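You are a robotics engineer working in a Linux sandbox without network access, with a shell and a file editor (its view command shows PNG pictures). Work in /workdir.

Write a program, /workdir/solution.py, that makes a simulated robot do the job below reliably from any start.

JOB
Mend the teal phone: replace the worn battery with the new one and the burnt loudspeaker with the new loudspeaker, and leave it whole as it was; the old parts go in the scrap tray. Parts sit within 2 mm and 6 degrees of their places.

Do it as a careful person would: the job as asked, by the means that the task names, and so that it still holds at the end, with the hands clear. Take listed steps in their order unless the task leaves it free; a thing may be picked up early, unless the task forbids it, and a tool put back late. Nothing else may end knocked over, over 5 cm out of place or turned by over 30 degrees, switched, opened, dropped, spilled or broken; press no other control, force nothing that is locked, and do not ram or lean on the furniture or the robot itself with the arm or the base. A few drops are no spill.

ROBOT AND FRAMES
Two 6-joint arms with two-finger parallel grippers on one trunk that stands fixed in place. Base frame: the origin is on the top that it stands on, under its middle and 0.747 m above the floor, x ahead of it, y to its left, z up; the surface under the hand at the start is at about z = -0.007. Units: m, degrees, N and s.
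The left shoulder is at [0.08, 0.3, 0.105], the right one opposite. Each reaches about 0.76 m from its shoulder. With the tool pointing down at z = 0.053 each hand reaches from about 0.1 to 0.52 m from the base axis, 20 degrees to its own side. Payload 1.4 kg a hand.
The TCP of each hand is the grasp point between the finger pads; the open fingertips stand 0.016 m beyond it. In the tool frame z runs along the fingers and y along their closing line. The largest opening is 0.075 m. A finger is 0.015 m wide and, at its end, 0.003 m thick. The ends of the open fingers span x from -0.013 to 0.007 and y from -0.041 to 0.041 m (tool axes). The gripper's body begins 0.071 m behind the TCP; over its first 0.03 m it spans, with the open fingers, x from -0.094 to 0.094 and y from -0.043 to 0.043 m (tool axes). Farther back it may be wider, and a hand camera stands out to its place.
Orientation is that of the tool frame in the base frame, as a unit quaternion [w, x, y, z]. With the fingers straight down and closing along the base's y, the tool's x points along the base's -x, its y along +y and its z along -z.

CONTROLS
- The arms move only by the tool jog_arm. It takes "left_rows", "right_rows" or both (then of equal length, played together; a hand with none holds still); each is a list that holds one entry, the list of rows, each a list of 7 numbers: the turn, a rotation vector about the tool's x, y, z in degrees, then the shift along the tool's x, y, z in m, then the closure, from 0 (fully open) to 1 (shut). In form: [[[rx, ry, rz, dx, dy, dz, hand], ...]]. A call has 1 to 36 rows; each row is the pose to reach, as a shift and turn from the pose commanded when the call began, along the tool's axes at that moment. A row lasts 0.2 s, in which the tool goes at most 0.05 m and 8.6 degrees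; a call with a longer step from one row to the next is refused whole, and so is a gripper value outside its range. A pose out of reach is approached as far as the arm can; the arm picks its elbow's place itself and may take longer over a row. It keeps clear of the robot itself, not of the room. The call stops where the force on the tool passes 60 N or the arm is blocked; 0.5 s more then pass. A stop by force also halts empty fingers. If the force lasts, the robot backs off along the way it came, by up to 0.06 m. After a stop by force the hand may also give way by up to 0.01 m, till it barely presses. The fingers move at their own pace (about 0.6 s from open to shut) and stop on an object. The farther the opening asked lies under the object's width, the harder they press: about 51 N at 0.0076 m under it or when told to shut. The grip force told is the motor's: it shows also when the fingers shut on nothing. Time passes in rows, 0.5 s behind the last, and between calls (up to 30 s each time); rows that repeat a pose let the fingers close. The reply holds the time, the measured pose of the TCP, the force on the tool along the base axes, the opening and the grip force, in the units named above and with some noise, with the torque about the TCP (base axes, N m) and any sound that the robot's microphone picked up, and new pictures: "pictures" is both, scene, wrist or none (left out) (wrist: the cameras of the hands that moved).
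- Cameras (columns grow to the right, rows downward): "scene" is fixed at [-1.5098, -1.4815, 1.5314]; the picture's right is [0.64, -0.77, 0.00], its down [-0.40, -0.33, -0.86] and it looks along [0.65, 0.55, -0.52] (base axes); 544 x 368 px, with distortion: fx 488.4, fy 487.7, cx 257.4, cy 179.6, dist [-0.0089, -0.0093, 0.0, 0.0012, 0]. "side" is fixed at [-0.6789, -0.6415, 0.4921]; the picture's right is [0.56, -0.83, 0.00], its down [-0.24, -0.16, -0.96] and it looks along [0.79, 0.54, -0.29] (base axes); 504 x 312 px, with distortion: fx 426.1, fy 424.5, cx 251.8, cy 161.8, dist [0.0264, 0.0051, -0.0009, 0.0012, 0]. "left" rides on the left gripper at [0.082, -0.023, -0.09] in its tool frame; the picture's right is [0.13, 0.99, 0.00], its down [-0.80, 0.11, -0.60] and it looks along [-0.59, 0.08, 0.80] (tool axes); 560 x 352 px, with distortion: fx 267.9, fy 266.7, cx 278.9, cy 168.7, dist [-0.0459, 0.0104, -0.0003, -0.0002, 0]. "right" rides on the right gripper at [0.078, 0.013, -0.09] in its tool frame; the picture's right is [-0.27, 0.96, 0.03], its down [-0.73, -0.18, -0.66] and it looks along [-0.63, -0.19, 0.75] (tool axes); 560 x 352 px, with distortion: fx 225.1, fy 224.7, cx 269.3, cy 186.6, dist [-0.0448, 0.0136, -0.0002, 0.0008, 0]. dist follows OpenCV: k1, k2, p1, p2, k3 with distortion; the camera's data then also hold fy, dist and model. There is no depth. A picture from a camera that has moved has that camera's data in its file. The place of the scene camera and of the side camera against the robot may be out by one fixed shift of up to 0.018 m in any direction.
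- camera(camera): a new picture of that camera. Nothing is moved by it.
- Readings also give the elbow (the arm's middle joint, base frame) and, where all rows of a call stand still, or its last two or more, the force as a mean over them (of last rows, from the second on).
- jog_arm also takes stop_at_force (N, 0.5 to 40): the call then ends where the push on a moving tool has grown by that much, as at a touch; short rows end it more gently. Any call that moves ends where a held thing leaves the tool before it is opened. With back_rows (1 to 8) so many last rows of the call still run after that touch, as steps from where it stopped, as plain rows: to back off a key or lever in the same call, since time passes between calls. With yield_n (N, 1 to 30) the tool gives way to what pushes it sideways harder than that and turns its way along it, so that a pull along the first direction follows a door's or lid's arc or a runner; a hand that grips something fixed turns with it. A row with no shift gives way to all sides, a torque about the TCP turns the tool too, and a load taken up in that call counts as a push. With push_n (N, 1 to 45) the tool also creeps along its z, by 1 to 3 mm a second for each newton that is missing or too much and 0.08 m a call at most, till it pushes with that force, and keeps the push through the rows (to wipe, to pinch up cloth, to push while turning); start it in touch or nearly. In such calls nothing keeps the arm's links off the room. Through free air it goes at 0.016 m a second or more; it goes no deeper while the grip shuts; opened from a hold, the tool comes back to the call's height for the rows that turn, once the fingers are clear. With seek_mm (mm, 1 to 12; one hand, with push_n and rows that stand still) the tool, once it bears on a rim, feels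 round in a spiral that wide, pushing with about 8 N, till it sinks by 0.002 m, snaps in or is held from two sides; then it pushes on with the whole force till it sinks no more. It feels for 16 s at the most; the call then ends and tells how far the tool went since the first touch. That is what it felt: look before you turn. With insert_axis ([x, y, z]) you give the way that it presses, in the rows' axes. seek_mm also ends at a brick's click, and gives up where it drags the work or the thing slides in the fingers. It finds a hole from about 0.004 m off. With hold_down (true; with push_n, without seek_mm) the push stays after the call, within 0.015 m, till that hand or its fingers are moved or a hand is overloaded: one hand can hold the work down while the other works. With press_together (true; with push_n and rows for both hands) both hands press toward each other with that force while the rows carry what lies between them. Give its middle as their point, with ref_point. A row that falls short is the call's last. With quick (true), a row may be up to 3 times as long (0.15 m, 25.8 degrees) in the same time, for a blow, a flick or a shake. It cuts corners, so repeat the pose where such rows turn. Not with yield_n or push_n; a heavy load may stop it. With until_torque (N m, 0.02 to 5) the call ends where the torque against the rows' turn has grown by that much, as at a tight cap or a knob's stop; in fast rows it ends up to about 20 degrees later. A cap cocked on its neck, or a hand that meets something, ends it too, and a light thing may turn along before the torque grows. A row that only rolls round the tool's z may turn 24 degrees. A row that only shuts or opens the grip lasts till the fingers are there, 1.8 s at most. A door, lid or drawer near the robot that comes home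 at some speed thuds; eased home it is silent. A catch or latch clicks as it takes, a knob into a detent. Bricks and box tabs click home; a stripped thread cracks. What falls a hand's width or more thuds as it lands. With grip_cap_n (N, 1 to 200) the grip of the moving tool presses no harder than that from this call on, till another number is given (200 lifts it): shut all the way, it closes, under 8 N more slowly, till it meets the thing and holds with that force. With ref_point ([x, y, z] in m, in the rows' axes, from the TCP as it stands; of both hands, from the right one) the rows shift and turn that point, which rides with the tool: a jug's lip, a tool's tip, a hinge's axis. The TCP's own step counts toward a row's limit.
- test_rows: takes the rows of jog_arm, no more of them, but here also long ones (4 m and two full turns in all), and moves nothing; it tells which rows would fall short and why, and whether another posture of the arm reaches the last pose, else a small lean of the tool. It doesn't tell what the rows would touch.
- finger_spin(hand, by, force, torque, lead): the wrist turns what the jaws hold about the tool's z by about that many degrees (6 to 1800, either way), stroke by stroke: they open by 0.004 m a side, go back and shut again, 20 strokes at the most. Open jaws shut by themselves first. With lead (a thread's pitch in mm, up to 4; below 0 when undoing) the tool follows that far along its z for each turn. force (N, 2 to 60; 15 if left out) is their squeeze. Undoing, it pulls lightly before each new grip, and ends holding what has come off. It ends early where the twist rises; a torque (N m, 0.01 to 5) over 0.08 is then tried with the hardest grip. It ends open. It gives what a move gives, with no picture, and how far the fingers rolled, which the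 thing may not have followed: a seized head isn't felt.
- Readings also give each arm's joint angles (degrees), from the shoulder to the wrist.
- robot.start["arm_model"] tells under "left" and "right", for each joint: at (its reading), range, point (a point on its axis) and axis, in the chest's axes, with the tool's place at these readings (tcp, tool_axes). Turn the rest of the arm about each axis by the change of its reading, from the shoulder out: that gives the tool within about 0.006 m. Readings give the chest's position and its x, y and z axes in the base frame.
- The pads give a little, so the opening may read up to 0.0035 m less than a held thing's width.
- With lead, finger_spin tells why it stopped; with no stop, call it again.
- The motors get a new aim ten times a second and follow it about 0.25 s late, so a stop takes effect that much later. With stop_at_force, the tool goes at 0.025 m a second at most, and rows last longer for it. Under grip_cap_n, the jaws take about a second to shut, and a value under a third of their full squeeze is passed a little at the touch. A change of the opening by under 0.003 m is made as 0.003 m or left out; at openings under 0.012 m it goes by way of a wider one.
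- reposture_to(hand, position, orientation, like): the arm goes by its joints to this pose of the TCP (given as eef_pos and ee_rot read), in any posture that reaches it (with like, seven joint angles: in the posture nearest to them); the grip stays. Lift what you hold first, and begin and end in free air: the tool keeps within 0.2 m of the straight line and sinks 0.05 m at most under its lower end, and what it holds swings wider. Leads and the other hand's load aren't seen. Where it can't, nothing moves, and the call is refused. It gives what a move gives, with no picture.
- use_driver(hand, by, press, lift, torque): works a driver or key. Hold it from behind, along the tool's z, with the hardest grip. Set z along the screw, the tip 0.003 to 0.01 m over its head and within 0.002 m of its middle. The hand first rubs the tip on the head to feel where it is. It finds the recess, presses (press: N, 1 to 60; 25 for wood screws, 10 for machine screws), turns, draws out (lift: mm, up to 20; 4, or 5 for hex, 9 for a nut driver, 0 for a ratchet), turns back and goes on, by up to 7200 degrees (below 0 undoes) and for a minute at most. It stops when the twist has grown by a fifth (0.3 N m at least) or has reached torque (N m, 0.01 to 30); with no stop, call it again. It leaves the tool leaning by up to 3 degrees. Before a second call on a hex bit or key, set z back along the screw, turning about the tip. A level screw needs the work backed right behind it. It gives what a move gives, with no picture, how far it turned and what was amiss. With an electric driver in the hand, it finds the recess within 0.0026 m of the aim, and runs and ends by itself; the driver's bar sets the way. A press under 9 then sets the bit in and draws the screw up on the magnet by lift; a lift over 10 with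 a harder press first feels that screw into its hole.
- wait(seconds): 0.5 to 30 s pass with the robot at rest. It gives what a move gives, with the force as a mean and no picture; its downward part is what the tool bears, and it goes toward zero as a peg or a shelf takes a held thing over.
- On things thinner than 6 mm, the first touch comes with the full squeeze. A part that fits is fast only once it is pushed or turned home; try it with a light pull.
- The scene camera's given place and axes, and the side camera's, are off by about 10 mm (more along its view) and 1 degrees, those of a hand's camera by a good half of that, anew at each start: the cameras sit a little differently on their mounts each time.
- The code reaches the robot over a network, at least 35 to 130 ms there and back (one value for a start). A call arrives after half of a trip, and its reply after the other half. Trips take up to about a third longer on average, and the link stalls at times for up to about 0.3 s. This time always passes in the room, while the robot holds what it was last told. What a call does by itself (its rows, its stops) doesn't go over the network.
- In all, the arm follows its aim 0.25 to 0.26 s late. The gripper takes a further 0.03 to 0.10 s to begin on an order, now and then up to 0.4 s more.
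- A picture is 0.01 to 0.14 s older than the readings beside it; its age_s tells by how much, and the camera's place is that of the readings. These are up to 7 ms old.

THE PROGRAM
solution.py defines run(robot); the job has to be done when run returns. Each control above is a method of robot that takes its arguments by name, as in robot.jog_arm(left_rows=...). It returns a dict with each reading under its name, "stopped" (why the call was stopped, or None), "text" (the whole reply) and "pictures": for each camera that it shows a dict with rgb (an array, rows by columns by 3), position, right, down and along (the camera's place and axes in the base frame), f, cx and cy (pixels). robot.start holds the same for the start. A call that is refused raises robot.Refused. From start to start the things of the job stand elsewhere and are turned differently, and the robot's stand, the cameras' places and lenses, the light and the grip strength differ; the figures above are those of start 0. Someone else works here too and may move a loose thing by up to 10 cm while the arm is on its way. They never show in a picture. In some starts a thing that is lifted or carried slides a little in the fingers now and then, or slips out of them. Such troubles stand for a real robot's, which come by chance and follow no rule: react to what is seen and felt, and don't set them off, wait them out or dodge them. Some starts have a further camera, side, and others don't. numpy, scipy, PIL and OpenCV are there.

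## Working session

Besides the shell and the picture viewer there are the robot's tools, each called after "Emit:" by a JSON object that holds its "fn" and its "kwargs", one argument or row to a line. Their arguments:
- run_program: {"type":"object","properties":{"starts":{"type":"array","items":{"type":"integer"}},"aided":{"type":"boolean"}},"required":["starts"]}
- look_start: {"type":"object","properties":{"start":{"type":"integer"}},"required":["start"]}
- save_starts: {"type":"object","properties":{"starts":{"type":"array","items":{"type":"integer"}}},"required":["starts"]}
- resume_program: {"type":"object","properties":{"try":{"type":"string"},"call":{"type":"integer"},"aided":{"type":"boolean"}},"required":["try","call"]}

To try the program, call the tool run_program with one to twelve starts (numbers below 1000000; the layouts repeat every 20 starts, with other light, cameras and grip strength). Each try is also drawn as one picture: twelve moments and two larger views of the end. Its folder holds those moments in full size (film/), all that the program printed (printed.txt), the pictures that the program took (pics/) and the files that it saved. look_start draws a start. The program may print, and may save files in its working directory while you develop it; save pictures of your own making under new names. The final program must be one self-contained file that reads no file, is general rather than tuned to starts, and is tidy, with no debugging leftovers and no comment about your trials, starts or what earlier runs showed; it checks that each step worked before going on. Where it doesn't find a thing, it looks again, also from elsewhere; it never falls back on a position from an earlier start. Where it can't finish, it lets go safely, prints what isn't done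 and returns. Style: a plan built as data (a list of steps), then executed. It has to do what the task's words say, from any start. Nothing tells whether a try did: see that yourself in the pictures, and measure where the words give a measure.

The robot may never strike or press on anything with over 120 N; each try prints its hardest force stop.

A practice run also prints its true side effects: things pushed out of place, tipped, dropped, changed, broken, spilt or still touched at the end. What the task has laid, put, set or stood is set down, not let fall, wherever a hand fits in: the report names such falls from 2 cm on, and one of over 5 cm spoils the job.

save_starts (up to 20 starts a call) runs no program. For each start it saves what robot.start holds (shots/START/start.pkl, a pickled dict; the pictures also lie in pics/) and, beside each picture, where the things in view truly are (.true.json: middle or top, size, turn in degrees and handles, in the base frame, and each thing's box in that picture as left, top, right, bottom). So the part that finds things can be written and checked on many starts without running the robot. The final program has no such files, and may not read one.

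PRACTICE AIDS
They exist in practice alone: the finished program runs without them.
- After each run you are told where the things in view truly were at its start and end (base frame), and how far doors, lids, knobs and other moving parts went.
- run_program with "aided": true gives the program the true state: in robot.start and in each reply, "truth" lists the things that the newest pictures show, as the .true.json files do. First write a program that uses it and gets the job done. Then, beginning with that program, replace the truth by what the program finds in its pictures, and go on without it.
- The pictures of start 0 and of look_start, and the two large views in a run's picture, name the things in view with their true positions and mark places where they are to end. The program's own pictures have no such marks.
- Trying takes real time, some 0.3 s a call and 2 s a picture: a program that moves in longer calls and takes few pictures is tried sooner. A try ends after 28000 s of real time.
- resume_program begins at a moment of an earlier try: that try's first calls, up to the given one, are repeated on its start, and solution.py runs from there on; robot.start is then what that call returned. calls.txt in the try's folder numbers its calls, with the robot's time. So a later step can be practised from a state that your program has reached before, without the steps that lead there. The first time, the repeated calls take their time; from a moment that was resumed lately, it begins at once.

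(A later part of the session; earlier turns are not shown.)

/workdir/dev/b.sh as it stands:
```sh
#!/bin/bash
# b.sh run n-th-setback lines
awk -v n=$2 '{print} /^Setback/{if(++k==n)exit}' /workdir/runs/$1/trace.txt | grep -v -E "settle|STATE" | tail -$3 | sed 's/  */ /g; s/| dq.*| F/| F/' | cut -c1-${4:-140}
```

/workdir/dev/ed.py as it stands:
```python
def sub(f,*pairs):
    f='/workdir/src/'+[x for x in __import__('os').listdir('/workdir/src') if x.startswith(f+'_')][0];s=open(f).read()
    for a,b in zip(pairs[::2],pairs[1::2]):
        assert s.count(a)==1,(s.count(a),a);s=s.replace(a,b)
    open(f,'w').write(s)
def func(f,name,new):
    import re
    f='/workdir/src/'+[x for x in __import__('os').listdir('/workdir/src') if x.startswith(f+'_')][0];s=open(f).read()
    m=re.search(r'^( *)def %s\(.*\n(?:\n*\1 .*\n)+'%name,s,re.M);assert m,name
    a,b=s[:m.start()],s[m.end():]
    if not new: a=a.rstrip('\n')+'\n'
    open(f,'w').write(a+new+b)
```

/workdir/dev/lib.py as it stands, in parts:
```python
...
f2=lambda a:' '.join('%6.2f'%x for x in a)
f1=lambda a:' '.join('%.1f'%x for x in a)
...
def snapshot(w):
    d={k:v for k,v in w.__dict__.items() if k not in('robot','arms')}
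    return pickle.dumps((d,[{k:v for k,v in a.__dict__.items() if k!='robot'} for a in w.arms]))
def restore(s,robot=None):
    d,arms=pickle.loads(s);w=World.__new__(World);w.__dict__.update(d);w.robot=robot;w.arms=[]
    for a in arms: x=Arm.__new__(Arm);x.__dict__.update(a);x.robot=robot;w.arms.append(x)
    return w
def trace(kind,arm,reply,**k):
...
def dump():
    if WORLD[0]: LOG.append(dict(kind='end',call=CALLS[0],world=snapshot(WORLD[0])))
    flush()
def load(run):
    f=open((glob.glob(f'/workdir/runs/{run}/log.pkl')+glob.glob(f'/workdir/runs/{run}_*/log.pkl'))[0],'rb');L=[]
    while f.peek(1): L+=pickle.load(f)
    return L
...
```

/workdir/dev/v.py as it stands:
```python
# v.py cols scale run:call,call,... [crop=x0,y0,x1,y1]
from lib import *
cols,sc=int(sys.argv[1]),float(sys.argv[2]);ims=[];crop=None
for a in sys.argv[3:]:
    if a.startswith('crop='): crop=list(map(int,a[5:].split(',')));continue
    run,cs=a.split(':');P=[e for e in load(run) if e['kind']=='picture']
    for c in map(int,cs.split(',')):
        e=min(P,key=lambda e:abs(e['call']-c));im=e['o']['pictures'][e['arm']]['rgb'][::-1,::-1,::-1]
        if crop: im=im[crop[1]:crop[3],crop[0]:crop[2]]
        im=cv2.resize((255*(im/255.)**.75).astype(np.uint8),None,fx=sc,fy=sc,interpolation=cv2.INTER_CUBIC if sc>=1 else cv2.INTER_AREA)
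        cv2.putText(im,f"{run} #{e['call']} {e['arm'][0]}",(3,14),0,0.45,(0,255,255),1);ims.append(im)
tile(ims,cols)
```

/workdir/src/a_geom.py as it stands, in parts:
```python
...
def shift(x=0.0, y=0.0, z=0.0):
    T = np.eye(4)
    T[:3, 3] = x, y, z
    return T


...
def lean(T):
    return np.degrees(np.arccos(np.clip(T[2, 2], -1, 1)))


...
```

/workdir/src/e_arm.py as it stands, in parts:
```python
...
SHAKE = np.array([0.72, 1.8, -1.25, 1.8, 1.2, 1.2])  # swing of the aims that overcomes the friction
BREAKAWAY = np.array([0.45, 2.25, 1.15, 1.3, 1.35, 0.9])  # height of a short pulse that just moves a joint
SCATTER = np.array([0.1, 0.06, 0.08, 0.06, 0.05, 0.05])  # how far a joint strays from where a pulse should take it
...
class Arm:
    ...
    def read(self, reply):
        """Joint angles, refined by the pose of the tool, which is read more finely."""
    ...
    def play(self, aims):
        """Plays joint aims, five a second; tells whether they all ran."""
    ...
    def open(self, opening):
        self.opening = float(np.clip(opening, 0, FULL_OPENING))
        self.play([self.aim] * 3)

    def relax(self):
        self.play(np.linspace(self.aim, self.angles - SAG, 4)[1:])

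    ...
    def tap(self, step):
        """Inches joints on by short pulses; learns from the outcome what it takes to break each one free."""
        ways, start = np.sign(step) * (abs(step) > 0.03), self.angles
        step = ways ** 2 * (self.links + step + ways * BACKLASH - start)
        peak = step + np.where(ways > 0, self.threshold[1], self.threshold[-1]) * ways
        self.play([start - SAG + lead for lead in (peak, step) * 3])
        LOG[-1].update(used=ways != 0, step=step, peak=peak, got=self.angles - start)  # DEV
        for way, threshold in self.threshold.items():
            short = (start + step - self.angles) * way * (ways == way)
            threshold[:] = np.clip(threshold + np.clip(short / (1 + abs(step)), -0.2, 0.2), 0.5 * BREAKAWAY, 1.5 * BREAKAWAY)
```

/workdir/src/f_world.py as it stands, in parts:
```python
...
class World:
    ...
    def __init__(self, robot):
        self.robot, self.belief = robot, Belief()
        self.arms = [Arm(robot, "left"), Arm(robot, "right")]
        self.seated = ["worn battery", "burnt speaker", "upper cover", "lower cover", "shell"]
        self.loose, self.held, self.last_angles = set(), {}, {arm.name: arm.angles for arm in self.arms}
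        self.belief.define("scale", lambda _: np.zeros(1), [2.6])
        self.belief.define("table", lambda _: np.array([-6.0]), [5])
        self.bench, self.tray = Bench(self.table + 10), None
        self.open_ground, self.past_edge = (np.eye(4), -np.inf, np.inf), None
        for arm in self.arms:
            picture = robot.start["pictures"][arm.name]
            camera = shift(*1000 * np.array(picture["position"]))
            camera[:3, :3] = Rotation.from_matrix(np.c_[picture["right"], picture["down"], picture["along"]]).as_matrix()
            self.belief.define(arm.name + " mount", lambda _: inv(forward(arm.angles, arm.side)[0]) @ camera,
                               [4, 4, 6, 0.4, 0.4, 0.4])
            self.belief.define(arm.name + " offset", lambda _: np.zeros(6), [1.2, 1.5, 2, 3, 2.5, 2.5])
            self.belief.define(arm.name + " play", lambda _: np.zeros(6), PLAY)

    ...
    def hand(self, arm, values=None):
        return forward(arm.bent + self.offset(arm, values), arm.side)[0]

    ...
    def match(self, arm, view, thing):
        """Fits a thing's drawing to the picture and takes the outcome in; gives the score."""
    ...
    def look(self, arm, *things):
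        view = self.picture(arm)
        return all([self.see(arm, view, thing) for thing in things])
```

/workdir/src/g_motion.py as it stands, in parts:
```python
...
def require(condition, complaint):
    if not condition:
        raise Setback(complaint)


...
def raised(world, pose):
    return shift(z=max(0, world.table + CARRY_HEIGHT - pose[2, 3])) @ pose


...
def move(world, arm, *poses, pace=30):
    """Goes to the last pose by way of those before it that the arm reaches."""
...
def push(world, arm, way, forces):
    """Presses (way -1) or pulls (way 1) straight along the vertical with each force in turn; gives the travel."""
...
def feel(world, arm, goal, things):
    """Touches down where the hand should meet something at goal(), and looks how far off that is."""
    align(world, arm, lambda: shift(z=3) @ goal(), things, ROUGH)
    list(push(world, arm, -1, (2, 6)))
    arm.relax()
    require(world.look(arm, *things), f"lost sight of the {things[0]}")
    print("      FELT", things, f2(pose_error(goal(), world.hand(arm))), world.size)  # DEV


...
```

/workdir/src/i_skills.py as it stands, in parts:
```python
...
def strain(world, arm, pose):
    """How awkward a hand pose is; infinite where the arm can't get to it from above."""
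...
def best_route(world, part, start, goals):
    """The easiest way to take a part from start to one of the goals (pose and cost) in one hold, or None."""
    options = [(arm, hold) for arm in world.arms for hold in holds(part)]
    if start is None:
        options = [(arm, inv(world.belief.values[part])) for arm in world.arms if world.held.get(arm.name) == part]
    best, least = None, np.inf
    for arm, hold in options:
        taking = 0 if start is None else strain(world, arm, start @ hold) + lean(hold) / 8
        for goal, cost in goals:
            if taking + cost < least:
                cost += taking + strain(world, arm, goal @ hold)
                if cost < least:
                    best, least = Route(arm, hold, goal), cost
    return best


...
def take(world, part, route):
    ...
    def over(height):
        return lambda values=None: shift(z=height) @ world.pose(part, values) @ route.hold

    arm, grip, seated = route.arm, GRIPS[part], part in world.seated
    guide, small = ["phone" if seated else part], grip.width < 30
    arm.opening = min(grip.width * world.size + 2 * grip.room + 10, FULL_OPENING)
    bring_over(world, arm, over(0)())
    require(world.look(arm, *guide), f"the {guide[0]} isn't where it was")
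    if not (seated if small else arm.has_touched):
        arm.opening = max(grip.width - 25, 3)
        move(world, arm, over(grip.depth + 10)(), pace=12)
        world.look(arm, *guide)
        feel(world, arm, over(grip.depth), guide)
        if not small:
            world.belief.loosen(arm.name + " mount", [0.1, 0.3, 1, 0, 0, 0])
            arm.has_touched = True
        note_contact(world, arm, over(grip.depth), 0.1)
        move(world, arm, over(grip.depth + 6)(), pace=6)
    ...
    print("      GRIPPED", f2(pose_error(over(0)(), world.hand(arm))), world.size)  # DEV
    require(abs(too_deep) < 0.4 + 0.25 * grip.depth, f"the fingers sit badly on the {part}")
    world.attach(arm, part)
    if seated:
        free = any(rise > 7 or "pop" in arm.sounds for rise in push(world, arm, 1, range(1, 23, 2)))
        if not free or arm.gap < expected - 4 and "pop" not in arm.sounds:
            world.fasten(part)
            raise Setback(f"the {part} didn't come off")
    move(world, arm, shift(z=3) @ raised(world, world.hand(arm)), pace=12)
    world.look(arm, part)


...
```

```bash
cd /workdir/dev; awk '/STEP install ..shell/{p=1} p' ../runs/032_start7/trace.txt | grep -v -E "STATE" | sed 's/  */ /g' | cut -c1-150 | head -64; grep -h -E "leant|out of reach|stopped" ../runs/032*/trace.txt | sed 's/  */ /g'| cut -c1-300; python3 v.py 2 1 032_start7:512,520,560,623
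```

```text
STEP install ['shell'] call 510 cpu 45
 #511 play l n11 t849 p 161.8 14.0 57.6 | dq 0.5 0.1 0.6 -0.1 0.5 0.4 | F -0.6 0.7 0.1 | gap 75.1 
 #512 picture left
 fit shell 0.00 1.42 -0.40 0.20 0.14 0.19 -0.07 score 0.65 share 1.00
 #513 play l n8 t851 p 164.0 16.1 19.8 | dq 0.3 -0.1 0.8 -0.1 0.3 -0.2 | F -0.6 -0.8 -0.9 | gap 71.0 
 #514 picture left
 fit shell -0.95 -2.39 -0.11 -0.09 -0.02 -0.51 0.03 score 0.66 share 1.00
 settle -0.32 -3.76 -5.86 -0.41 0.34 0.12 | 0.03 0.89 0.27 -1.40 -0.46 0.19
 #515 play l n6 t853 p 160.2 19.7 7.9 | dq 0.3 0.5 1.5 -0.1 0.4 0.0 | F 0.8 -1.3 -0.5 | gap 71.0 
 settle 2.33 -8.10 6.47 -1.49 -0.34 -0.06 | 0.03 -0.20 -1.43 0.13 -0.27 -0.01
 #516 play l n6 t855 p 160.3 16.8 11.0 | dq 0.2 0.3 1.1 0.0 0.2 -0.0 | F 0.3 0.1 0.0 | gap 71.0 
 settle 1.82 -5.32 3.15 -0.77 -0.25 -0.03 | 0.03 0.14 -1.02 0.07 -0.07 0.01
 #517 play l n6 t857 p 160.6 14.3 11.6 | dq 0.2 0.3 0.8 -0.2 0.1 -0.0 | F 1.0 -0.8 0.1 | gap 71.0 
 settle 1.23 -2.54 2.43 -0.26 -0.08 0.06 | -0.04 0.14 -0.79 0.39 -0.03 0.02
 #518 play l n6 t858 p 160.7 13.7 13.0 | dq 0.1 0.2 0.5 -0.0 0.0 0.0 | F 1.0 -1.7 0.7 | gap 71.0 
 settle 1.14 -2.01 0.93 0.03 0.01 0.06 | -0.05 0.42 -0.78 0.38 -0.00 0.01
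 #519 play l n6 t860 p 161.3 13.5 13.0 | dq 0.1 0.1 0.6 -0.1 0.2 0.0 | F 1.4 -0.1 -0.6 | gap 71.0 
 settle 0.48 -1.72 0.98 0.41 0.40 -0.04 | -0.07 0.80 -1.21 0.94 -0.22 -0.10
 #520 play l n6 t862 p 161.1 13.4 13.1 | dq 0.0 0.3 0.4 -0.0 0.0 -0.0 | F 1.1 -2.0 0.6 | gap 71.0 
 settle 0.88 -1.63 0.77 0.47 0.28 -0.03 | -0.07 0.84 -1.22 0.93 -0.09 -0.09
 #521 play l n6 t864 p 161.4 13.4 12.7 | dq 0.1 0.2 0.5 -0.1 0.2 -0.0 | F -0.1 0.0 0.6 | gap 71.0 
 settle 0.38 -1.64 1.27 0.42 0.41 0.06 | -0.07 0.77 -1.24 1.02 -0.22 0.00
 #522 play l n6 t866 p 161.2 13.2 12.8 | dq 0.0 0.3 0.4 0.0 0.0 -0.1 | F 1.4 -1.0 -0.6 | gap 71.0 
 #523 picture left
 fit shell 0.40 0.14 0.12 0.01 -0.09 0.11 0.00 score 0.68 share 1.00
 ALIGN 1.35 -1.53 1.34 0.42 0.25 0.23
 settle 1.31 -1.54 1.22 0.43 0.24 0.23 | -0.15 0.76 -1.23 0.96 -0.04 0.08
 #524 play l n6 t868 p 162.2 13.3 11.3 | dq 0.0 0.5 0.6 -0.3 0.1 -0.1 | F 0.6 -0.7 -0.1 | gap 71.0 
 settle 0.37 -1.39 2.90 -0.36 0.19 0.11 | -0.15 -0.17 -0.49 0.40 -0.32 -0.02
 #525 play l n6 t870 p 161.8 12.8 13.7 | dq 0.1 0.3 0.2 0.1 -0.0 -0.1 | F 0.7 -0.6 0.4 | gap 71.0 
 settle 0.81 -1.17 0.31 0.08 0.21 0.11 | -0.15 0.41 -0.58 0.33 -0.17 -0.02
 #526 play l n6 t871 p 161.7 13.4 13.0 | dq 0.1 0.2 0.5 -0.0 0.0 0.1 | F 1.5 -1.3 0.5 | gap 71.0 
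 settle 0.89 -1.76 1.07 0.13 0.33 -0.12 | -0.15 0.57 -0.96 0.64 -0.27 -0.25
 #527 play l n6 t873 p 161.2 14.1 12.3 | dq 0.1 0.4 0.5 0.0 0.0 0.0 | F 0.4 -1.5 1.1 | gap 71.0 
 settle 1.26 -2.50 1.78 -0.02 0.23 -0.02 | -0.15 0.51 -1.08 0.64 -0.23 -0.15
 #528 play l n6 t875 p 161.2 14.0 12.3 | dq 0.1 0.3 0.6 -0.0 0.1 -0.0 | F 1.8 -0.7 0.7 | gap 71.0 
 settle 1.22 -2.46 1.83 -0.02 0.30 0.13 | -0.20 0.52 -1.08 0.67 -0.29 -0.04
 #529 play l n6 t877 p 161.3 14.0 12.4 | dq 0.0 0.3 0.6 0.0 0.0 -0.0 | F 1.8 -1.8 0.6 | gap 71.0 
 settle 1.33 -2.44 1.74 -0.01 0.27 0.14 | -0.20 0.53 -1.08 0.65 -0.25 -0.04
 #530 play l n6 t878 p 161.3 14.2 12.3 | dq 0.0 0.3 0.6 0.0 -0.1 -0.1 | F 0.6 0.7 0.7 | gap 71.0 
 settle 1.47 -2.51 1.78 -0.02 0.22 0.14 | -0.20 0.52 -1.08 0.63 -0.22 -0.04
 #531 play l n6 t880 p 161.3 14.2 12.3 | dq 0.1 0.3 0.6 -0.0 -0.1 -0.1 | F -0.6 -0.5 0.1 | gap 71.0 
 #532 picture left
 fit shell -0.19 -0.03 -0.05 0.02 0.03 -0.10 0.00 score 0.68 share 1.00
 ALIGN 1.45 -2.33 1.80 -0.00 0.23 0.08
 settle 1.39 -2.35 1.80 0.01 0.22 0.07 | -0.18 0.51 -1.08 0.66 -0.21 -0.10
 #533 play l n6 t882 p 161.7 14.7 10.3 | dq 0.1 0.4 1.0 -0.5 0.2 0.0 | F 0.7 0.3 -0.9 | gap 71.0 
 settle 0.61 -2.69 3.92 -0.50 0.30 0.03 | -0.18 -0.06 -0.87 0.58 -0.48 -0.12
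 #534 play l n6 t884 p 160.1 14.4 10.8 | dq 0.3 0.4 0.9 -0.4 0.1 0.0 | F 0.7 0.1 -1.0 | gap 71.0 
 settle 2.12 -2.55 3.44 -0.56 0.15 0.22 | -0.38 -0.05 -0.79 0.38 -0.37 -0.14
 #535 play l n6 t886 p 162.0 14.9 10.9 | dq 0.4 0.5 0.7 -0.2 0.2 -0.1 | F -0.9 -2.2 0.4 | gap 71.0 
 settle 2.19 -2.48 3.27 -0.38 0.05 0.41 | -0.32 0.06 -0.89 0.49 -0.19 0.10
 #536 play l n6 t888 p 162.2 14.6 12.5 | dq 0.2 0.4 0.5 0.1 -0.0 -0.3 | F 0.9 -0.8 0.1 | gap 71.0 
 settle 1.35 -2.51 1.60 -0.25 0.37 0.41 | -0.32 0.36 -0.84 0.39 -0.43 0.12
 #537 play l n6 t889 p 161.7 14.2 12.5 | dq 0.2 0.3 0.5 0.0 0.0 0.0 | F 0.8 -0.8 0.8 | gap 71.0 
 settle 1.14 -2.35 1.57 -0.30 0.46 -0.02 | -0.32 0.34 -0.79 0.36 -0.57 -0.30
 #538 play l n6 t891 p 161.3 14.0 12.6 | dq 0.2 0.3 0.5 0.0 0.1 -0.0 | F 0.2 -1.1 0.4 | gap 71.0 
 settle 1.12 -2.32 1.50 -0.29 0.47 -0.02 | -0.32 0.35 -0.79 0.36 -0.57 -0.30
 #539 play l n6 t893 p 161.2 14.0 12.6 | dq 0.1 0.3 0.5 0.0 0.0 -0.1 | F 0.2 -1.5 0.3 | gap 71.0 
 settle 1.16 -2.33 1.42 -0.28 0.47 0.08 | -0.33 0.36 -0.79 0.35 -0.55 -0.22
 #540 play l n6 t895 p 161.3 14.0 12.6 | dq 0.0 0.3 0.5 -0.0 0.1 -0.0 | F -0.2 0.1 -0.9 | gap 71.0 
 #541 picture left
 fit shell 0.10 0.21 0.08 -0.00 -0.00 0.00 0.04 score 0.65 share 1.00
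 ALIGN 1.43 -2.19 1.46 -0.30 0.47 0.13
 #85 play l n8 t143 p 243.6 392.6 8.9 | dq 0.2 0.6 -0.3 0.6 0.1 0.3 | F -0.3 1.2 0.9 | gap 0.0 {'stopped': 'stopped in row 5 (left hand): the held thing left the tool; the commanded pose is now the measured one', 'stopped in row 5 (left hand)': 'the held thing left the tool; the commanded pose is no
 #220 play r n3 t366 p 308.7 72.9 43.2 | dq 0.0 -0.0 -0.4 0.2 0.2 -0.0 | F -0.6 -0.4 0.5 | gap 0.0 {'stopped': 'stopped in row 1 (right hand): the held thing left the tool; the commanded pose is now the measured one', 'stopped in row 1 (right hand)': 'the held thing left the tool; the commanded pose
```

View /workdir/pics/m.png

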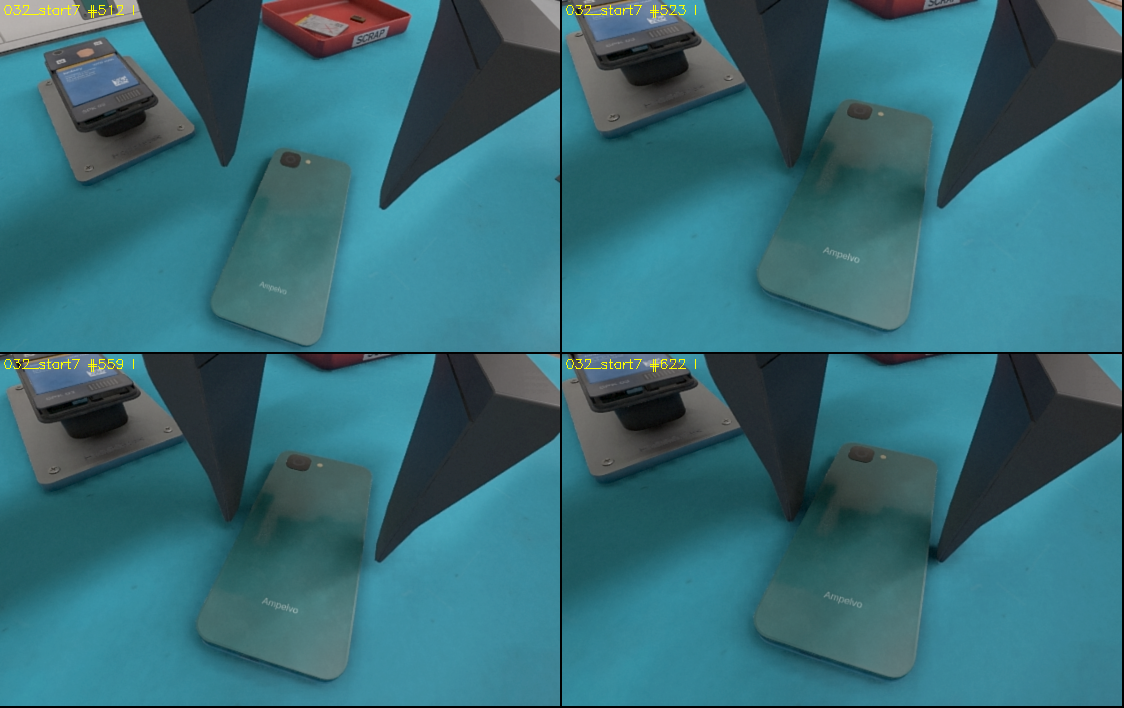

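```bash
cd /workdir/dev; python3 - <<'E'
from lib import *
L=load('032_start7')
for e in L:
    if 'step' in e and e['kind']=='play' and (515<=e['call']<=519 or 536<=e['call']<=540): print(e['call'],'step',f2(e['step'][1:4]),'peak',f2(e['peak'][1:4]),'got',f2(e['got'][1:4]),'q',f1(e['q']))
for e in L:
    if e['kind']=='step' and e['call']<700 and e['call']>60:
        w=restore(e['world']);a=w.arms[0];print(e['call'],f2(a.threshold[1]/BREAKAWAY),'|',f2(a.threshold[-1]/BREAKAWAY))
for r in ['029_start6']+[d.split('/')[-1] for d in sorted(glob.glob('../runs/03[12]*')) if os.path.exists(d+'/log.pkl')]:
    w=restore([e for e in load(r) if 'world' in e][-1]['world']);a=w.arms[0];print(r[4:],f1(a.threshold[1]/BREAKAWAY),'|',f1(a.threshold[-1]/BREAKAWAY),end=' || ');a=w.arms[1];print(f1(a.threshold[1]/BREAKAWAY),'|',f1(a.threshold[-1]/BREAKAWAY))
E
```

```text
515 step   0.89   0.27  -1.41 peak   3.37   1.30  -2.13 got   1.06   1.65  -1.52 q 67.1 16.0 109.4 52.0 89.0 18.1
516 step  -0.30  -1.31   0.00 peak  -1.86  -3.04   0.00 got  -0.33  -0.38   0.03 q 67.2 15.6 109.0 52.0 88.8 18.1
517 step   0.00  -0.85  -0.10 peak   0.00  -2.58  -0.78 got   0.00  -0.21  -0.28 q 67.3 15.6 108.8 51.7 88.8 18.1
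518 step  -0.16  -0.42   0.00 peak  -1.69  -2.15   0.00 got  -0.28  -0.00  -0.02 q 67.3 15.3 108.8 51.7 88.8 18.1
519 step  -0.21   0.00  -0.41 peak  -1.64   0.00  -1.06 got  -0.38   0.44  -0.54 q 67.3 15.0 109.3 51.2 89.0 18.2
536 step  -0.35  -0.41   0.00 peak  -1.79  -2.14   0.00 got  -0.29  -0.04   0.06 q 67.3 15.4 108.9 51.7 89.3 18.0
537 step   0.00  -0.45   0.00 peak   0.00  -2.17   0.00 got   0.02  -0.04   0.03 q 67.4 15.4 108.8 51.7 89.4 18.4
538 step   0.00  -0.43   0.00 peak   0.00  -2.15   0.00 got  -0.01  -0.01   0.01 q 67.5 15.4 108.8 51.7 89.4 18.4
539 step   0.00  -0.42   0.00 peak   0.00  -2.14   0.00 got  -0.01  -0.00   0.01 q 67.5 15.4 108.8 51.7 89.4 18.3
540 step   0.00  -0.42   0.00 peak   0.00  -2.14   0.00 got   0.00  -0.00  -0.00 q 67.5 15.4 108.8 51.7 89.4 18.3
94   1.00   1.06   0.88   1.16   1.36   1.00 |   1.00   1.02   1.01   0.98   1.00   1.50
128   1.00   1.00   0.65   1.16   1.41   1.50 |   1.00   1.02   1.32   1.09   1.00   1.50
159   1.50   0.92   1.05   1.18   1.50   1.39 |   1.00   1.02   1.32   1.30   1.08   1.50
203   1.50   0.92   1.05   1.18   1.50   1.39 |   1.00   1.02   1.32   1.30   1.08   1.50
221   1.50   0.92   1.05   1.18   1.50   1.39 |   1.00   1.02   1.32   1.30   1.08   1.50
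271   1.50   0.92   1.05   1.18   1.50   1.39 |   1.00   1.02   1.32   1.30   1.08   1.50
352   1.23   1.03   0.62   1.50   1.50   1.50 |   1.50   0.67   1.50   0.89   1.50   1.42
400   1.23   1.02   0.50   1.50   1.04   1.40 |   1.50   0.57   1.50   0.69   1.50   1.50
445   1.23   1.29   0.74   1.50   1.24   1.50 |   1.50   0.71   1.50   0.54   1.47   1.32
449   1.23   1.29   0.74   1.50   1.24   1.50 |   1.50   0.71   1.50   0.54   1.47   1.32
510   1.50   1.10   0.90   1.50   1.12   1.47 |   1.50   0.69   1.50   0.56   1.50   1.48
624   1.50   1.16   0.73   1.50   1.07   1.50 |   1.50   0.74   1.50   0.50   1.43   1.50
start6 1.5 1.2 0.5 1.5 1.5 1.4 | 1.0 0.8 1.5 0.8 0.5 1.0 || 1.5 1.4 1.1 1.2 1.5 1.4 | 1.3 0.9 1.1 1.3 1.0 0.6
start12 1.4 1.1 1.1 1.5 1.1 1.2 | 1.4 0.9 1.4 1.5 1.0 1.3 || 1.3 1.2 1.2 1.2 1.3 1.0 | 1.0 1.0 1.3 1.5 1.2 1.0
start14 1.3 1.0 1.2 1.0 1.4 1.3 | 1.4 0.9 1.3 1.3 1.0 1.0 || 1.5 1.2 1.1 1.2 1.1 1.2 | 0.9 0.9 1.5 1.2 1.0 1.0
start15 1.5 1.1 1.1 1.5 1.1 1.3 | 1.5 1.1 1.1 1.5 1.2 1.5 || 1.5 1.1 1.1 1.2 1.2 1.1 | 1.0 1.3 1.2 1.4 1.1 1.2
start16 1.5 1.2 1.2 1.3 1.2 1.4 | 1.0 1.0 1.5 1.3 0.9 1.0 || 1.5 1.1 1.5 0.7 1.5 1.4 | 1.1 1.1 0.8 1.5 1.0 1.5
start3 1.3 1.0 1.3 1.3 1.3 1.5 | 1.5 0.9 1.1 1.5 1.1 1.3 || 1.3 1.1 1.0 1.1 1.0 1.3 | 1.0 1.1 0.9 1.1 0.8 1.4
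start4 1.5 1.1 1.4 1.1 1.1 1.5 | 1.0 0.7 1.4 1.4 1.0 1.2 || 1.5 1.3 0.9 1.0 1.4 1.0 | 1.0 1.1 1.3 1.1 1.2 1.5
start9 1.5 1.1 0.9 1.0 1.4 1.3 | 1.4 1.2 0.9 1.4 1.0 1.5 || 1.3 0.9 1.3 1.5 1.4 1.2 | 1.5 0.8 1.4 1.5 1.0 1.5
start17 1.5 0.9 0.9 1.0 1.4 0.9 | 1.3 1.2 1.1 0.8 1.2 1.1 || 1.5 1.1 1.1 1.4 1.4 0.9 | 1.2 1.2 1.1 1.4 1.2 1.0
start18 1.5 1.1 1.2 1.1 1.3 1.5 | 1.0 0.8 1.1 1.3 0.9 1.3 || 1.5 1.0 1.1 1.2 1.0 1.1 | 1.0 1.0 1.1 1.2 0.9 1.3
start19 1.5 1.3 1.5 1.2 1.5 1.4 | 1.1 1.3 1.2 1.5 1.1 0.7 || 0.9 1.0 0.9 1.2 1.4 1.0 | 1.4 0.8 1.4 0.9 1.0 1.5
start2 1.5 1.0 1.5 0.9 1.1 1.2 | 1.4 0.9 1.3 1.5 1.2 1.1 || 1.2 1.2 0.9 1.2 0.9 1.2 | 1.0 1.1 1.0 1.4 0.9 1.4
start21 1.5 1.2 0.6 1.5 1.0 1.4 | 1.5 1.1 0.7 1.3 1.5 1.3 || 1.4 1.0 0.9 1.4 1.3 1.0 | 1.0 0.8 1.1 1.5 1.2 1.1
start28 1.5 1.0 1.1 1.5 1.4 1.5 | 1.5 0.8 1.4 1.1 1.5 1.2 || 1.4 1.3 0.7 1.3 1.1 1.3 | 1.2 1.3 1.3 1.3 1.3 1.5
start30 1.5 1.1 1.3 1.1 1.3 1.2 | 1.5 1.1 1.0 1.5 1.3 1.2 || 1.0 0.9 0.9 1.5 0.8 0.7 | 1.5 1.1 1.2 1.2 1.5 1.3
start33 1.0 1.0 1.0 1.2 1.0 1.5 | 1.0 1.0 1.1 1.4 0.8 1.4 || 1.4 1.2 0.6 1.1 1.4 1.2 | 1.4 0.6 1.4 1.1 1.0 1.2
start6 1.5 1.1 1.1 1.3 1.5 1.1 | 1.1 1.0 1.2 1.1 1.3 1.2 || 1.5 1.0 1.1 0.9 1.2 1.3 | 0.9 0.8 1.3 1.2 1.3 1.0
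start7 1.5 1.2 0.5 1.5 1.2 1.5 | 1.5 0.6 1.5 0.5 1.5 1.5 || 1.5 1.2 0.9 0.8 1.0 1.4 | 1.0 1.0 1.2 0.9 0.9 1.5
```

```bash
cd /workdir/dev; python3 - <<'E'
from lib import *
D={}
for r in [d.split('/')[-1] for d in sorted(glob.glob('../runs/03[12]*')+glob.glob('../runs/029*')) if os.path.exists(d+'/log.pkl')]:
    L=load(r);out=[]
    for e in L:
        if e['kind']=='play': out.append({k:v for k,v in e.items() if k!='o'}|{'F':np.array(e['o'][e['arm']+'_wrist_force'])})
    n={int(l.split()[0][1:]):int(l.split()[3][1:]) for l in open(f'../runs/{r}/trace.txt') if ' play ' in l}
    for e in out: e['n']=n[e['call']]
    D[r]=out
pickle.dump(D,open('plays.pkl','wb'))
E
python3 - <<'E'
import sys;sys.path.insert(0,'/workdir/dev')
from lib import *
D=pickle.load(open('/workdir/dev/plays.pkl','rb'))
A=[];B=[];FR=[]
for r,L in D.items():
  for arm in('left','right'):
    M=[e for e in L if e['arm']==arm];land=[[[],[]] for _ in range(6)];thr=[[[],[]] for _ in range(6)]
    for p,e in zip(M,M[1:]):
        d=e['q']-p['q']
        for j in range(6):
            if 'step' not in e and e['n']>4 and e['n']!=9 and abs(d[j])>1 and abs(e['F']).max()<3: land[j][int(d[j]>0)].append(e['q'][j]-e['aim'][j]-SAG[j])
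            if 'step' in e and 0.05<abs(e['step'][j])<1: thr[j][int(e['step'][j]>0)].append(abs(e['peak'][j])-e['got'][j]*np.sign(e['step'][j]))
    med=lambda x:np.median(x) if len(x)>2 else np.nan
    l=np.array([[med(x) for x in y] for y in land]);t=np.array([[med(x) for x in y] for y in thr])
    A.append(l.mean(1));B.append((t[:,0]-t[:,1])/2);FR.append(t)
A,B,FR=map(np.array,(A,B,FR))
for j in range(6):
    k=~np.isnan(A[:,j]+B[:,j]);print(j,k.sum(),'land %.2f±%.2f bias %.2f±%.2f corr %.2f'%(np.nanmean(A[:,j]),np.nanstd(A[:,j]),np.nanmean(B[:,j]),np.nanstd(B[:,j]),np.corrcoef(A[k,j],B[k,j])[0,1] if k.sum()>2 else 0),'thr-',np.nanpercentile(FR[:,j,0],[0,50,100]),'thr+',np.nanpercentile(FR[:,j,1],[0,50,100]))
E
```

```text
0 14 land -0.03±0.07 bias -0.05±0.10 corr 0.43 thr- [0.34 0.63 1.07] thr+ [0.53 0.76 0.91]
1 48 land -0.27±0.12 bias -0.12±0.16 corr -0.26 thr- [1.42 2.15 2.91] thr+ [1.86 2.35 2.87]
2 43 land 0.10±0.15 bias 0.13±0.21 corr 0.77 thr- [0.94 1.46 2.32] thr+ [0.2  1.23 1.62]
3 48 land -0.07±0.10 bias 0.03±0.17 corr 0.63 thr- [0.66 1.61 2.05] thr+ [1.04 1.52 2.22]
4 31 land 0.04±0.13 bias -0.08±0.15 corr 0.18 thr- [1.15 1.47 2.14] thr+ [1.11 1.67 2.23]
5 48 land 0.08±0.10 bias 0.02±0.08 corr 0.33 thr- [0.84 1.14 1.41] thr+ [0.59 1.08 1.41]
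```

```bash
cd /workdir/dev; ./b.sh 032_start7 1 22 | grep -v " n6"; ./b.sh 032_start19 1 20| grep -v " n6"; python3 v.py 3 2 crop=170,90,390,260 032_start7:207,219,226 032_start19:289,293,311
```

```text
 #207 picture right
 fit phone -3.38 2.79 -0.18 -0.17 0.17 0.52 0.02 score 0.62 share 0.89
 #211 picture right
 fit phone 1.21 -1.32 0.38 -0.09 0.05 -0.19 0.09 score 0.63 share 0.89
 ALIGN 0.93 -0.55 0.75 0.06 -0.21 -0.18
 #219 picture right
 fit phone -0.15 -0.14 -0.19 -0.11 0.08 0.04 0.00 score 0.60 share 0.87
 ALIGN 0.10 -0.01 -0.17 0.15 0.10 0.00
 #220 play r n3 t366 p 308.7 72.9 43.2 | F -0.6 -0.4 0.5 | gap 0.0 {'stopped': 'stopped in row 1 (right hand): the held thing left the tool;
 #221 reset r n0 t0 p 309.0 72.7 43.3 | F -0.6 0.0 0.4 | gap 0.0 
 GAP burnt speaker 0.0 11.941783203614735 0.9617882107981003
Setback: the fingers missed the burnt speaker
 #285 picture left
 fit new speaker -0.98 -0.31 0.97 -0.08 -0.10 0.61 0.81 score 0.63 share 1.00
 #286 play l n7 t472 p 206.4 69.1 18.2 | F 0.0 1.2 0.1 | gap 2.9 
 #287 picture left
 fit new speaker 1.58 -0.22 2.60 0.32 0.38 -0.32 0.85 score 0.54 share 0.59
 fit new speaker 1.55 0.33 1.86 0.80 0.40 -0.87 1.16 score 0.54 share 0.60
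 #289 picture left
 fit new speaker -0.05 0.20 -0.08 -0.08 0.47 -0.24 -0.19 score 0.43 share 0.47
 fit new speaker -0.00 0.22 -0.09 -0.20 0.48 -0.95 -0.09 score 0.42 share 0.45
 ALIGN -0.67 -0.83 -1.14 -0.07 -0.39 -0.42
 #290 play l n9 t476 p 205.1 69.8 12.5 | F -0.3 -0.8 -0.1 | gap 2.9 
 PUSH -2 0.43 1.52 -2.05 0.06 0.07 0.12 
 #291 play l n9 t479 p 205.0 69.2 10.7 | F 0.2 -0.8 6.0 | gap 2.9 
 PUSH -6 0.33 0.92 -3.81 -0.00 0.06 0.08 
 #292 play l n3 t480 p 205.3 69.5 11.1 | F 0.6 -0.1 3.6 | gap 2.9 
 #293 picture left
 fit new speaker -0.33 0.45 -0.25 -0.09 0.48 -0.24 -0.72 score 0.29 share 0.32
 fit new speaker -0.17 -2.32 -0.63 0.10 -0.25 -0.52 -0.46 score 0.23 share 0.45
Setback: lost sight of the new speaker
```

View /workdir/pics/m.png

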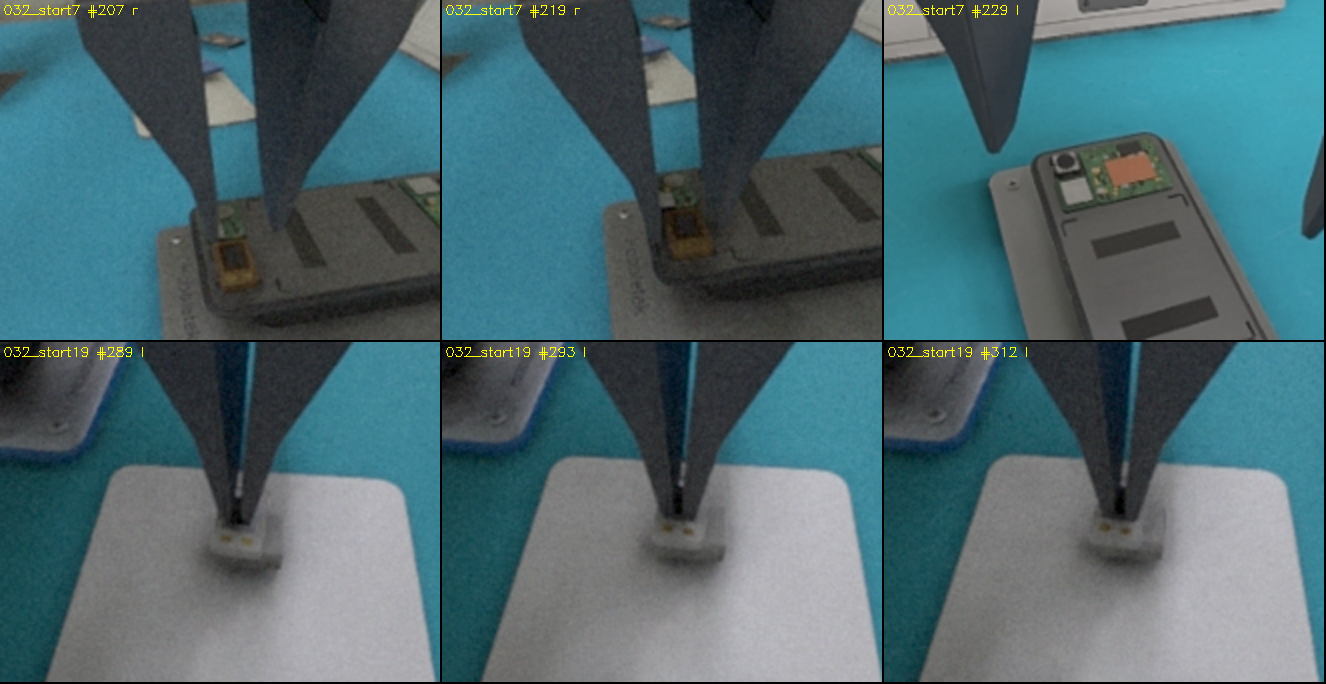

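```bash
cd /workdir/dev; awk '/STEP scrap ..worn/{p=1} /STEP install/{p=0} p' ../runs/032_start7/trace.txt | grep -B1 -E "GAP|GRIPPED|FELT" | grep -v -e "^--" | sed 's/  */ /g; s/| dq.*| F/| F/' | cut -c1-120;  awk '/#211 /{p=1} /#219/{p=0} p' ../runs/032_start7/trace.txt | grep play | sed 's/  */ /g' | cut -c1-120; for f in ../runs/03[12]*/trace.txt; do grep -E "GAP .*speaker" $f | awk '{printf "%s %.1f  ",substr($2,1,1),$4-$5}'; echo -n "| "; done; echo; grep -h FELT ../runs/03[12]*/trace.txt | grep phone | sed 's/-/ -/g' | awk '{printf "%.1f ",$5}'
```

```text
 fit phone 0.07 -0.16 0.06 -0.01 -0.09 -0.08 0.11 score 0.66 share 0.75
 FELT ['phone'] 0.99 -0.56 -1.57 -0.38 -0.43 -0.22 0.9657047303810316
 #188 play r n3 t315 p 356.4 94.1 37.0 | F 0.6 0.6 -0.4 | gap 47.0 
 GAP worn battery 47.0 46.91115822319681 0.9619568625014463
 fit phone -0.00 0.29 0.10 0.12 -0.05 -0.03 0.03 score 0.66 share 0.85
 GRIPPED -0.12 -0.02 -0.05 -0.31 -0.27 -0.00 0.9621235161082282
 #221 reset r n0 t0 p 309.0 72.7 43.3 | F -0.6 0.0 0.4 | gap 0.0 
 GAP burnt speaker 0.0 11.941783203614735 0.9617882107981003
 #253 play r n3 t424 p 306.3 72.7 37.5 | F 0.8 1.4 -1.1 | gap 11.9 
 GAP burnt speaker 11.9 11.941589401177309 0.9617736391862637
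 fit phone -0.02 -0.11 -0.05 -0.05 0.01 -0.00 0.02 score 0.65 share 0.84
 GRIPPED -0.10 0.21 0.58 -0.17 -0.25 -0.04 0.9617734030748036
 #212 play r n6 t354 p 305.8 71.6 38.3 | dq 0.1 0.4 0.1 0.2 -0.0 -0.1 | F 1.4 1.8 0.3 | gap 17.3 
 #213 play r n6 t356 p 307.3 71.3 36.7 | dq -0.1 0.3 0.6 -0.4 0.0 -0.1 | F 2.2 2.9 0.5 | gap 17.3 
 #214 play r n6 t358 p 306.2 71.4 36.1 | dq 0.2 0.4 0.6 -0.3 0.1 -0.1 | F -1.6 -1.0 -0.5 | gap 17.3 
 #215 play r n6 t360 p 307.7 74.0 41.4 | dq -0.0 0.3 -0.4 0.0 -0.1 0.1 | F 1.1 2.6 0.8 | gap 17.3 
 #216 play r n6 t361 p 307.8 73.7 41.1 | dq 0.1 0.3 -0.5 0.2 0.0 0.0 | F -0.7 0.0 0.2 | gap 17.3 
 #217 play r n6 t363 p 307.9 73.5 40.8 | dq 0.0 0.3 -0.4 0.1 0.0 -0.0 | F 0.5 0.6 0.4 | gap 17.3 
 #218 play r n6 t365 p 306.6 72.0 38.8 | dq 0.1 0.3 0.1 0.0 0.1 0.0 | F 0.2 0.0 -0.8 | gap 17.3 
b 0.0  n 0.0  | b -0.1  n -0.1  n -0.1  | b -0.3  n -0.3  | b 0.2  n -0.2  | b -0.1  n -0.1  | b -0.3  n -0.3  n -0.3  | b -0.1  n -0.1  | b -0.1  n -0.1  | b -0.0  n -0.0  n -0.0  | b 0.0  n 0.0  | b -0.0  n -0.0  n -0.0  | b -0.2  n -0.2  | b -0.2  n -0.2  | b 0.0  n 0.0  | b -0.2  n -0.2  | b -0.2  n -0.2  n -0.2  | b -0.1  n -0.1  | b -11.9  b -0.0  n -0.1  | 
-0.3 -0.0 -0.6 0.4 0.6 0.2 -0.6 0.3 0.3 -0.1 0.1 0.3 0.4 -0.0 0.6 -0.1 1.1 0.1 0.1 -0.2 0.1 0.5 0.8 0.4 -0.2 0.3 -0.5 -0.0 1.1 0.7 -1.3 -0.5 -0.1 0.6 -1.6 
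```

```bash
cd /workdir/dev; python3 - <<'E'
import glob,re
for d in sorted(glob.glob('/workdir/runs/03[12]*')):
    P=[];o=[]
    for l in open(d+'/trace.txt'):
        if m:=re.match(r' *#(\d+) play (\w) .* p \S+ \S+ (\S+) .*F \S+ \S+ (\S+)',l): P.append(m)
        if 'FELT' in l:
            z=float(l.split(']')[1].replace('-',' -').split()[2]);z0=float(P[-4][3])
            o.append('%s%s %.1f:'%(P[-1][2],l.split("'")[1][0],z)+' '.join('%.1f/%.0f'%(float(p[3])-z0,float(p[4])) for p in P[-3:]))
    print(d[-7:],' | '.join(o[:3]))
E
```

```text
start12 lp -0.3:-2.4/1 -3.9/6 -3.4/3 | rp -0.0:-2.8/3 -3.8/6 -2.8/3 | ln -0.7:-2.0/3 -2.4/6 -1.8/2
start14 lp -0.6:-1.7/1 -2.5/7 -2.2/4 | rp 0.4:-1.8/1 -4.4/3 -3.8/2 | ln 1.5:-1.4/2 -4.8/4 -4.6/1
start15 lp 0.6:-2.9/1 -4.0/5 -3.2/3 | rp 0.2:-3.6/3 -4.5/6 -3.2/4 | ln -0.9:-2.1/1 -2.3/7 -1.9/3
start16 lp -0.6:-2.9/-0 -3.8/4 -3.0/3 | rp 0.3:-2.6/1 -4.5/5 -3.9/3 | ln 0.4:-1.5/0 -2.3/6 -1.7/3
_start3 lp 0.3:-1.7/1 -4.2/7 -3.7/4 | rp -0.1:-1.8/1 -3.7/7 -2.7/4 | ln 0.4:-1.5/1 -3.3/5 -2.9/4
_start4 lp 0.1:-1.6/0 -4.1/6 -3.4/3 | rp 0.3:-3.7/2 -4.7/6 -3.6/1 | ln 1.1:-1.7/1 -3.5/5 -2.9/4
_start7 lp 0.4:-2.4/1 -3.9/6 -2.9/4 | rp -0.0:-2.6/5 -3.4/5 -2.6/1 | ln -1.4:-1.2/3 -1.6/7 -1.0/4
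_start9 lp 0.6:-4.0/2 -4.9/7 -3.6/5 | rp -0.1:-2.1/1 -3.2/5 -2.9/4 | rn 0.0:-2.2/2 -2.6/7 -1.8/5
start17 lp 1.1:-3.8/1 -6.0/3 -5.0/2 | rp 0.1:-2.8/0 -3.6/8 -2.7/3 | ln 0.2:-2.9/2 -3.3/6 -2.6/3
start18 lp 0.1:-3.3/1 -4.2/5 -3.2/4 | rp -0.2:-1.0/2 -3.5/7 -2.5/4 | ln -0.4:-1.3/0 -3.4/4 -2.4/4
start19 lp 0.1:-1.1/2 -4.8/8 -3.9/3 | rp 0.5:-1.5/0 -4.2/8 -3.5/4 | ln -0.3:-0.7/1 -1.6/5 -1.3/3
_start2 lp 0.8:-1.4/0 -4.5/6 -4.1/4 | rp 0.4:-2.3/3 -3.1/7 -2.4/3 | ln -2.4:-0.3/3 -0.7/7 -0.2/4
start21 lp -0.2:-3.7/5 -4.8/7 -3.6/4 | rp 0.3:-4.2/1 -4.7/2 -3.8/-1 | ln -2.6:-1.2/1 -2.2/6 -0.8/3
start28 lp -0.5:-1.9/2 -3.9/6 -3.5/4 | rp -0.0:-2.4/6 -3.1/8 -2.0/5 | ln -0.1:-1.7/1 -2.6/7 -2.2/4
start30 lp 1.1:-2.8/-0 -5.7/4 -5.1/3 | rp 0.7:-3.3/4 -4.3/7 -3.0/5 | ln 0.6:-1.3/1 -2.4/7 -1.9/4
start33 rp -1.3:-1.6/5 -2.0/8 -1.4/4 | ln 0.4:-1.4/0 -3.4/5 -2.9/4 | ln 0.7:-2.3/1 -2.8/5 -2.2/3
_start6 rp -0.5:-1.5/-0 -3.6/6 -3.2/4 | lp -0.1:-2.2/3 -2.7/8 -1.9/4 | ln -0.4:-1.8/-0 -4.5/5 -3.6/3
_start7 lp 0.6:-1.2/0 -3.7/8 -2.9/4 | rp -1.6:-2.3/4 -3.0/6 -0.6/-1 | ln -0.6:-2.7/1 -3.2/5 -2.6/5
```

```bash
cd /workdir/dev; python3 - <<'E'
from ed import *
sub('g','''    list(push(world, arm, -1, (2, 6)))
    arm.relax()
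    require(world.look(arm, *things), f"lost sight of the {things[0]}")
''','''    any(arm.force[2] > 4.5 for _ in push(world, arm, -1, (2, 6, 9)))
    world.look(arm, *things)
''')
sub('e','''BREAKAWAY = np.array([0.45, 2.25, 1.15, 1.3, 1.35, 0.9])''','''BREAKAWAY = np.array([0.6, 2.25, 1.25, 1.45, 1.45, 1.0])''',
'''        peak = step + np.where(ways > 0, self.threshold[1], self.threshold[-1]) * ways
        self.play([start - SAG + lead for lead in (peak, step) * 3])
''','''        ahead, back = self.threshold[1], self.threshold[-1]
        rest = step + 0.25 * (ahead - back)
        peak = np.select([ways > 0, ways < 0], [step + ahead, step - back], rest)
        self.play([start - SAG + lead for lead in (peak, rest) * 3])
''','''            threshold[:] = np.clip(threshold + np.clip(short / (1 + abs(step)), -0.2, 0.2), 0.5 * BREAKAWAY, 1.5 * BREAKAWAY)
''','''            threshold += np.clip(short / (1 + abs(step)), -0.3, 0.2)
            threshold[:] = np.clip(threshold, 0, np.minimum(2.3 * BREAKAWAY, 3 * BREAKAWAY - self.threshold[-way]))
''')
sub('f','''        self.loose, self.held, self.last_angles = set(), {}, {arm.name: arm.angles for arm in self.arms}
''','''        self.loose, self.held, self.failed_routes = set(), {}, []
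        self.last_angles = {arm.name: arm.angles for arm in self.arms}
''')
sub('i','''        taking = 0 if start is None else strain(world, arm, start @ hold) + lean(hold) / 8
''','''        doubt = sum(0.5 + np.allclose(hold, route.hold) for route in world.failed_routes if route.arm is arm)
        taking = 0 if start is None else strain(world, arm, start @ hold) + lean(hold) / 8 + doubt
''','''    if not (seated if small else arm.has_touched):
''','''    world.failed_routes.append(route)
    if not (seated if small else arm.has_touched):
''','''    move(world, arm, shift(z=3) @ raised(world, world.hand(arm)), pace=12)
    world.look(arm, part)
''','''    world.failed_routes.clear()
    move(world, arm, shift(z=3) @ raised(world, world.hand(arm)), pace=12)
    world.look(arm, part)
''')
s=open('lib.py').read()
s=s.replace("if k not in('robot','arms')}","if k not in('robot','arms','failed_routes')}").replace("w.robot=robot;w.arms=[]","w.robot=robot;w.arms=[];w.failed_routes=[]")
open('lib.py','w').write(s)
E
awk '/#84 /{p=1} /#100 /{p=0} p' ../runs/032_start30/trace.txt | grep -v -E "settle|STATE|picture" | sed 's/  */ /g; s/| dq.*| F/| F/' | cut -c1-110 | head -30;  python3 v.py 2 1 032_start30:84,95
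```

```text
 BELOW [242. 0. 0. 0.]
 fit shell -0.07 0.01 0.32 -0.15 0.35 -0.09 0.24 score 0.68 share 0.81
 #85 play l n8 t143 p 243.6 392.6 8.9 | F -0.3 1.2 0.9 | gap 0.0 {'stopped': 'stopped in row 5 (left hand): th
 #86 reset l n0 t0 p 243.7 392.5 8.6 | F 0.4 0.0 -0.4 | gap 0.0 
Setback: the shell slipped out of the fingers
STEP set_aside ['shell'] call 86 cpu 14
 #87 play l n3 t145 p 243.8 392.5 8.6 | F 0.2 0.4 -0.5 | gap 0.0 
 #88 play l n3 t146 p 243.8 392.5 8.6 | F 0.0 0.0 0.2 | gap 4.0 
 #89 play l n10 t149 p 244.7 392.3 56.8 | F 0.1 0.6 0.2 | gap 4.0 
 #90 play r n3 t150 p 193.3 -425.3 137.5 | F 0.3 -1.6 1.9 | gap 75.0 
 #91 play r n5 t152 p 193.7 -424.9 138.0 | F 1.3 -0.8 1.4 | gap 75.0 
 #92 play l n11 t154 p 201.6 400.2 143.6 | F -0.5 0.5 -1.3 | gap 4.0 
 #93 play r n18 t158 p 274.1 -17.1 93.8 | F -0.3 0.6 0.7 | gap 75.0 
 fit phone 1.00 -0.36 -0.39 -0.03 -0.17 -0.14 -0.12 score 0.77 share 0.93
 #95 play r n19 t163 p 192.9 -427.4 134.9 | F -0.7 0.4 -0.6 | gap 75.0 
 #96 play l n7 t165 p 227.5 382.0 94.7 | F 0.1 0.3 -0.4 | gap 74.5 
 fit shell 3.49 -4.89 -6.76 -0.08 -1.03 0.53 -0.06 score 0.75 share 1.00
 fit shell -3.51 4.65 -6.08 -0.40 0.97 0.54 -0.05 score 0.59 share 1.00
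 fit shell 2.05 -1.22 2.42 0.15 2.18 -0.95 0.02 score 0.14 share 0.94
 fit shell 0.45 -0.07 17.77 -0.74 -4.70 -1.70 0.06 score 0.20 share 0.95
 fit shell 3.12 -0.09 1.13 -0.08 0.61 0.58 0.02 score 0.15 share 0.64
 fit shell 0.18 2.82 -1.02 -0.24 -0.10 -1.18 -0.01 score 0.12 share 0.69
STEP set_aside ['upper cover'] call 97 cpu 16
 #98 play l n7 t170 p 200.2 399.2 144.5 | F -0.6 -0.2 1.0 | gap 74.5 
 #99 play r n21 t175 p 330.3 -6.1 54.8 | F -2.1 -2.1 0.2 | gap 75.0 
```

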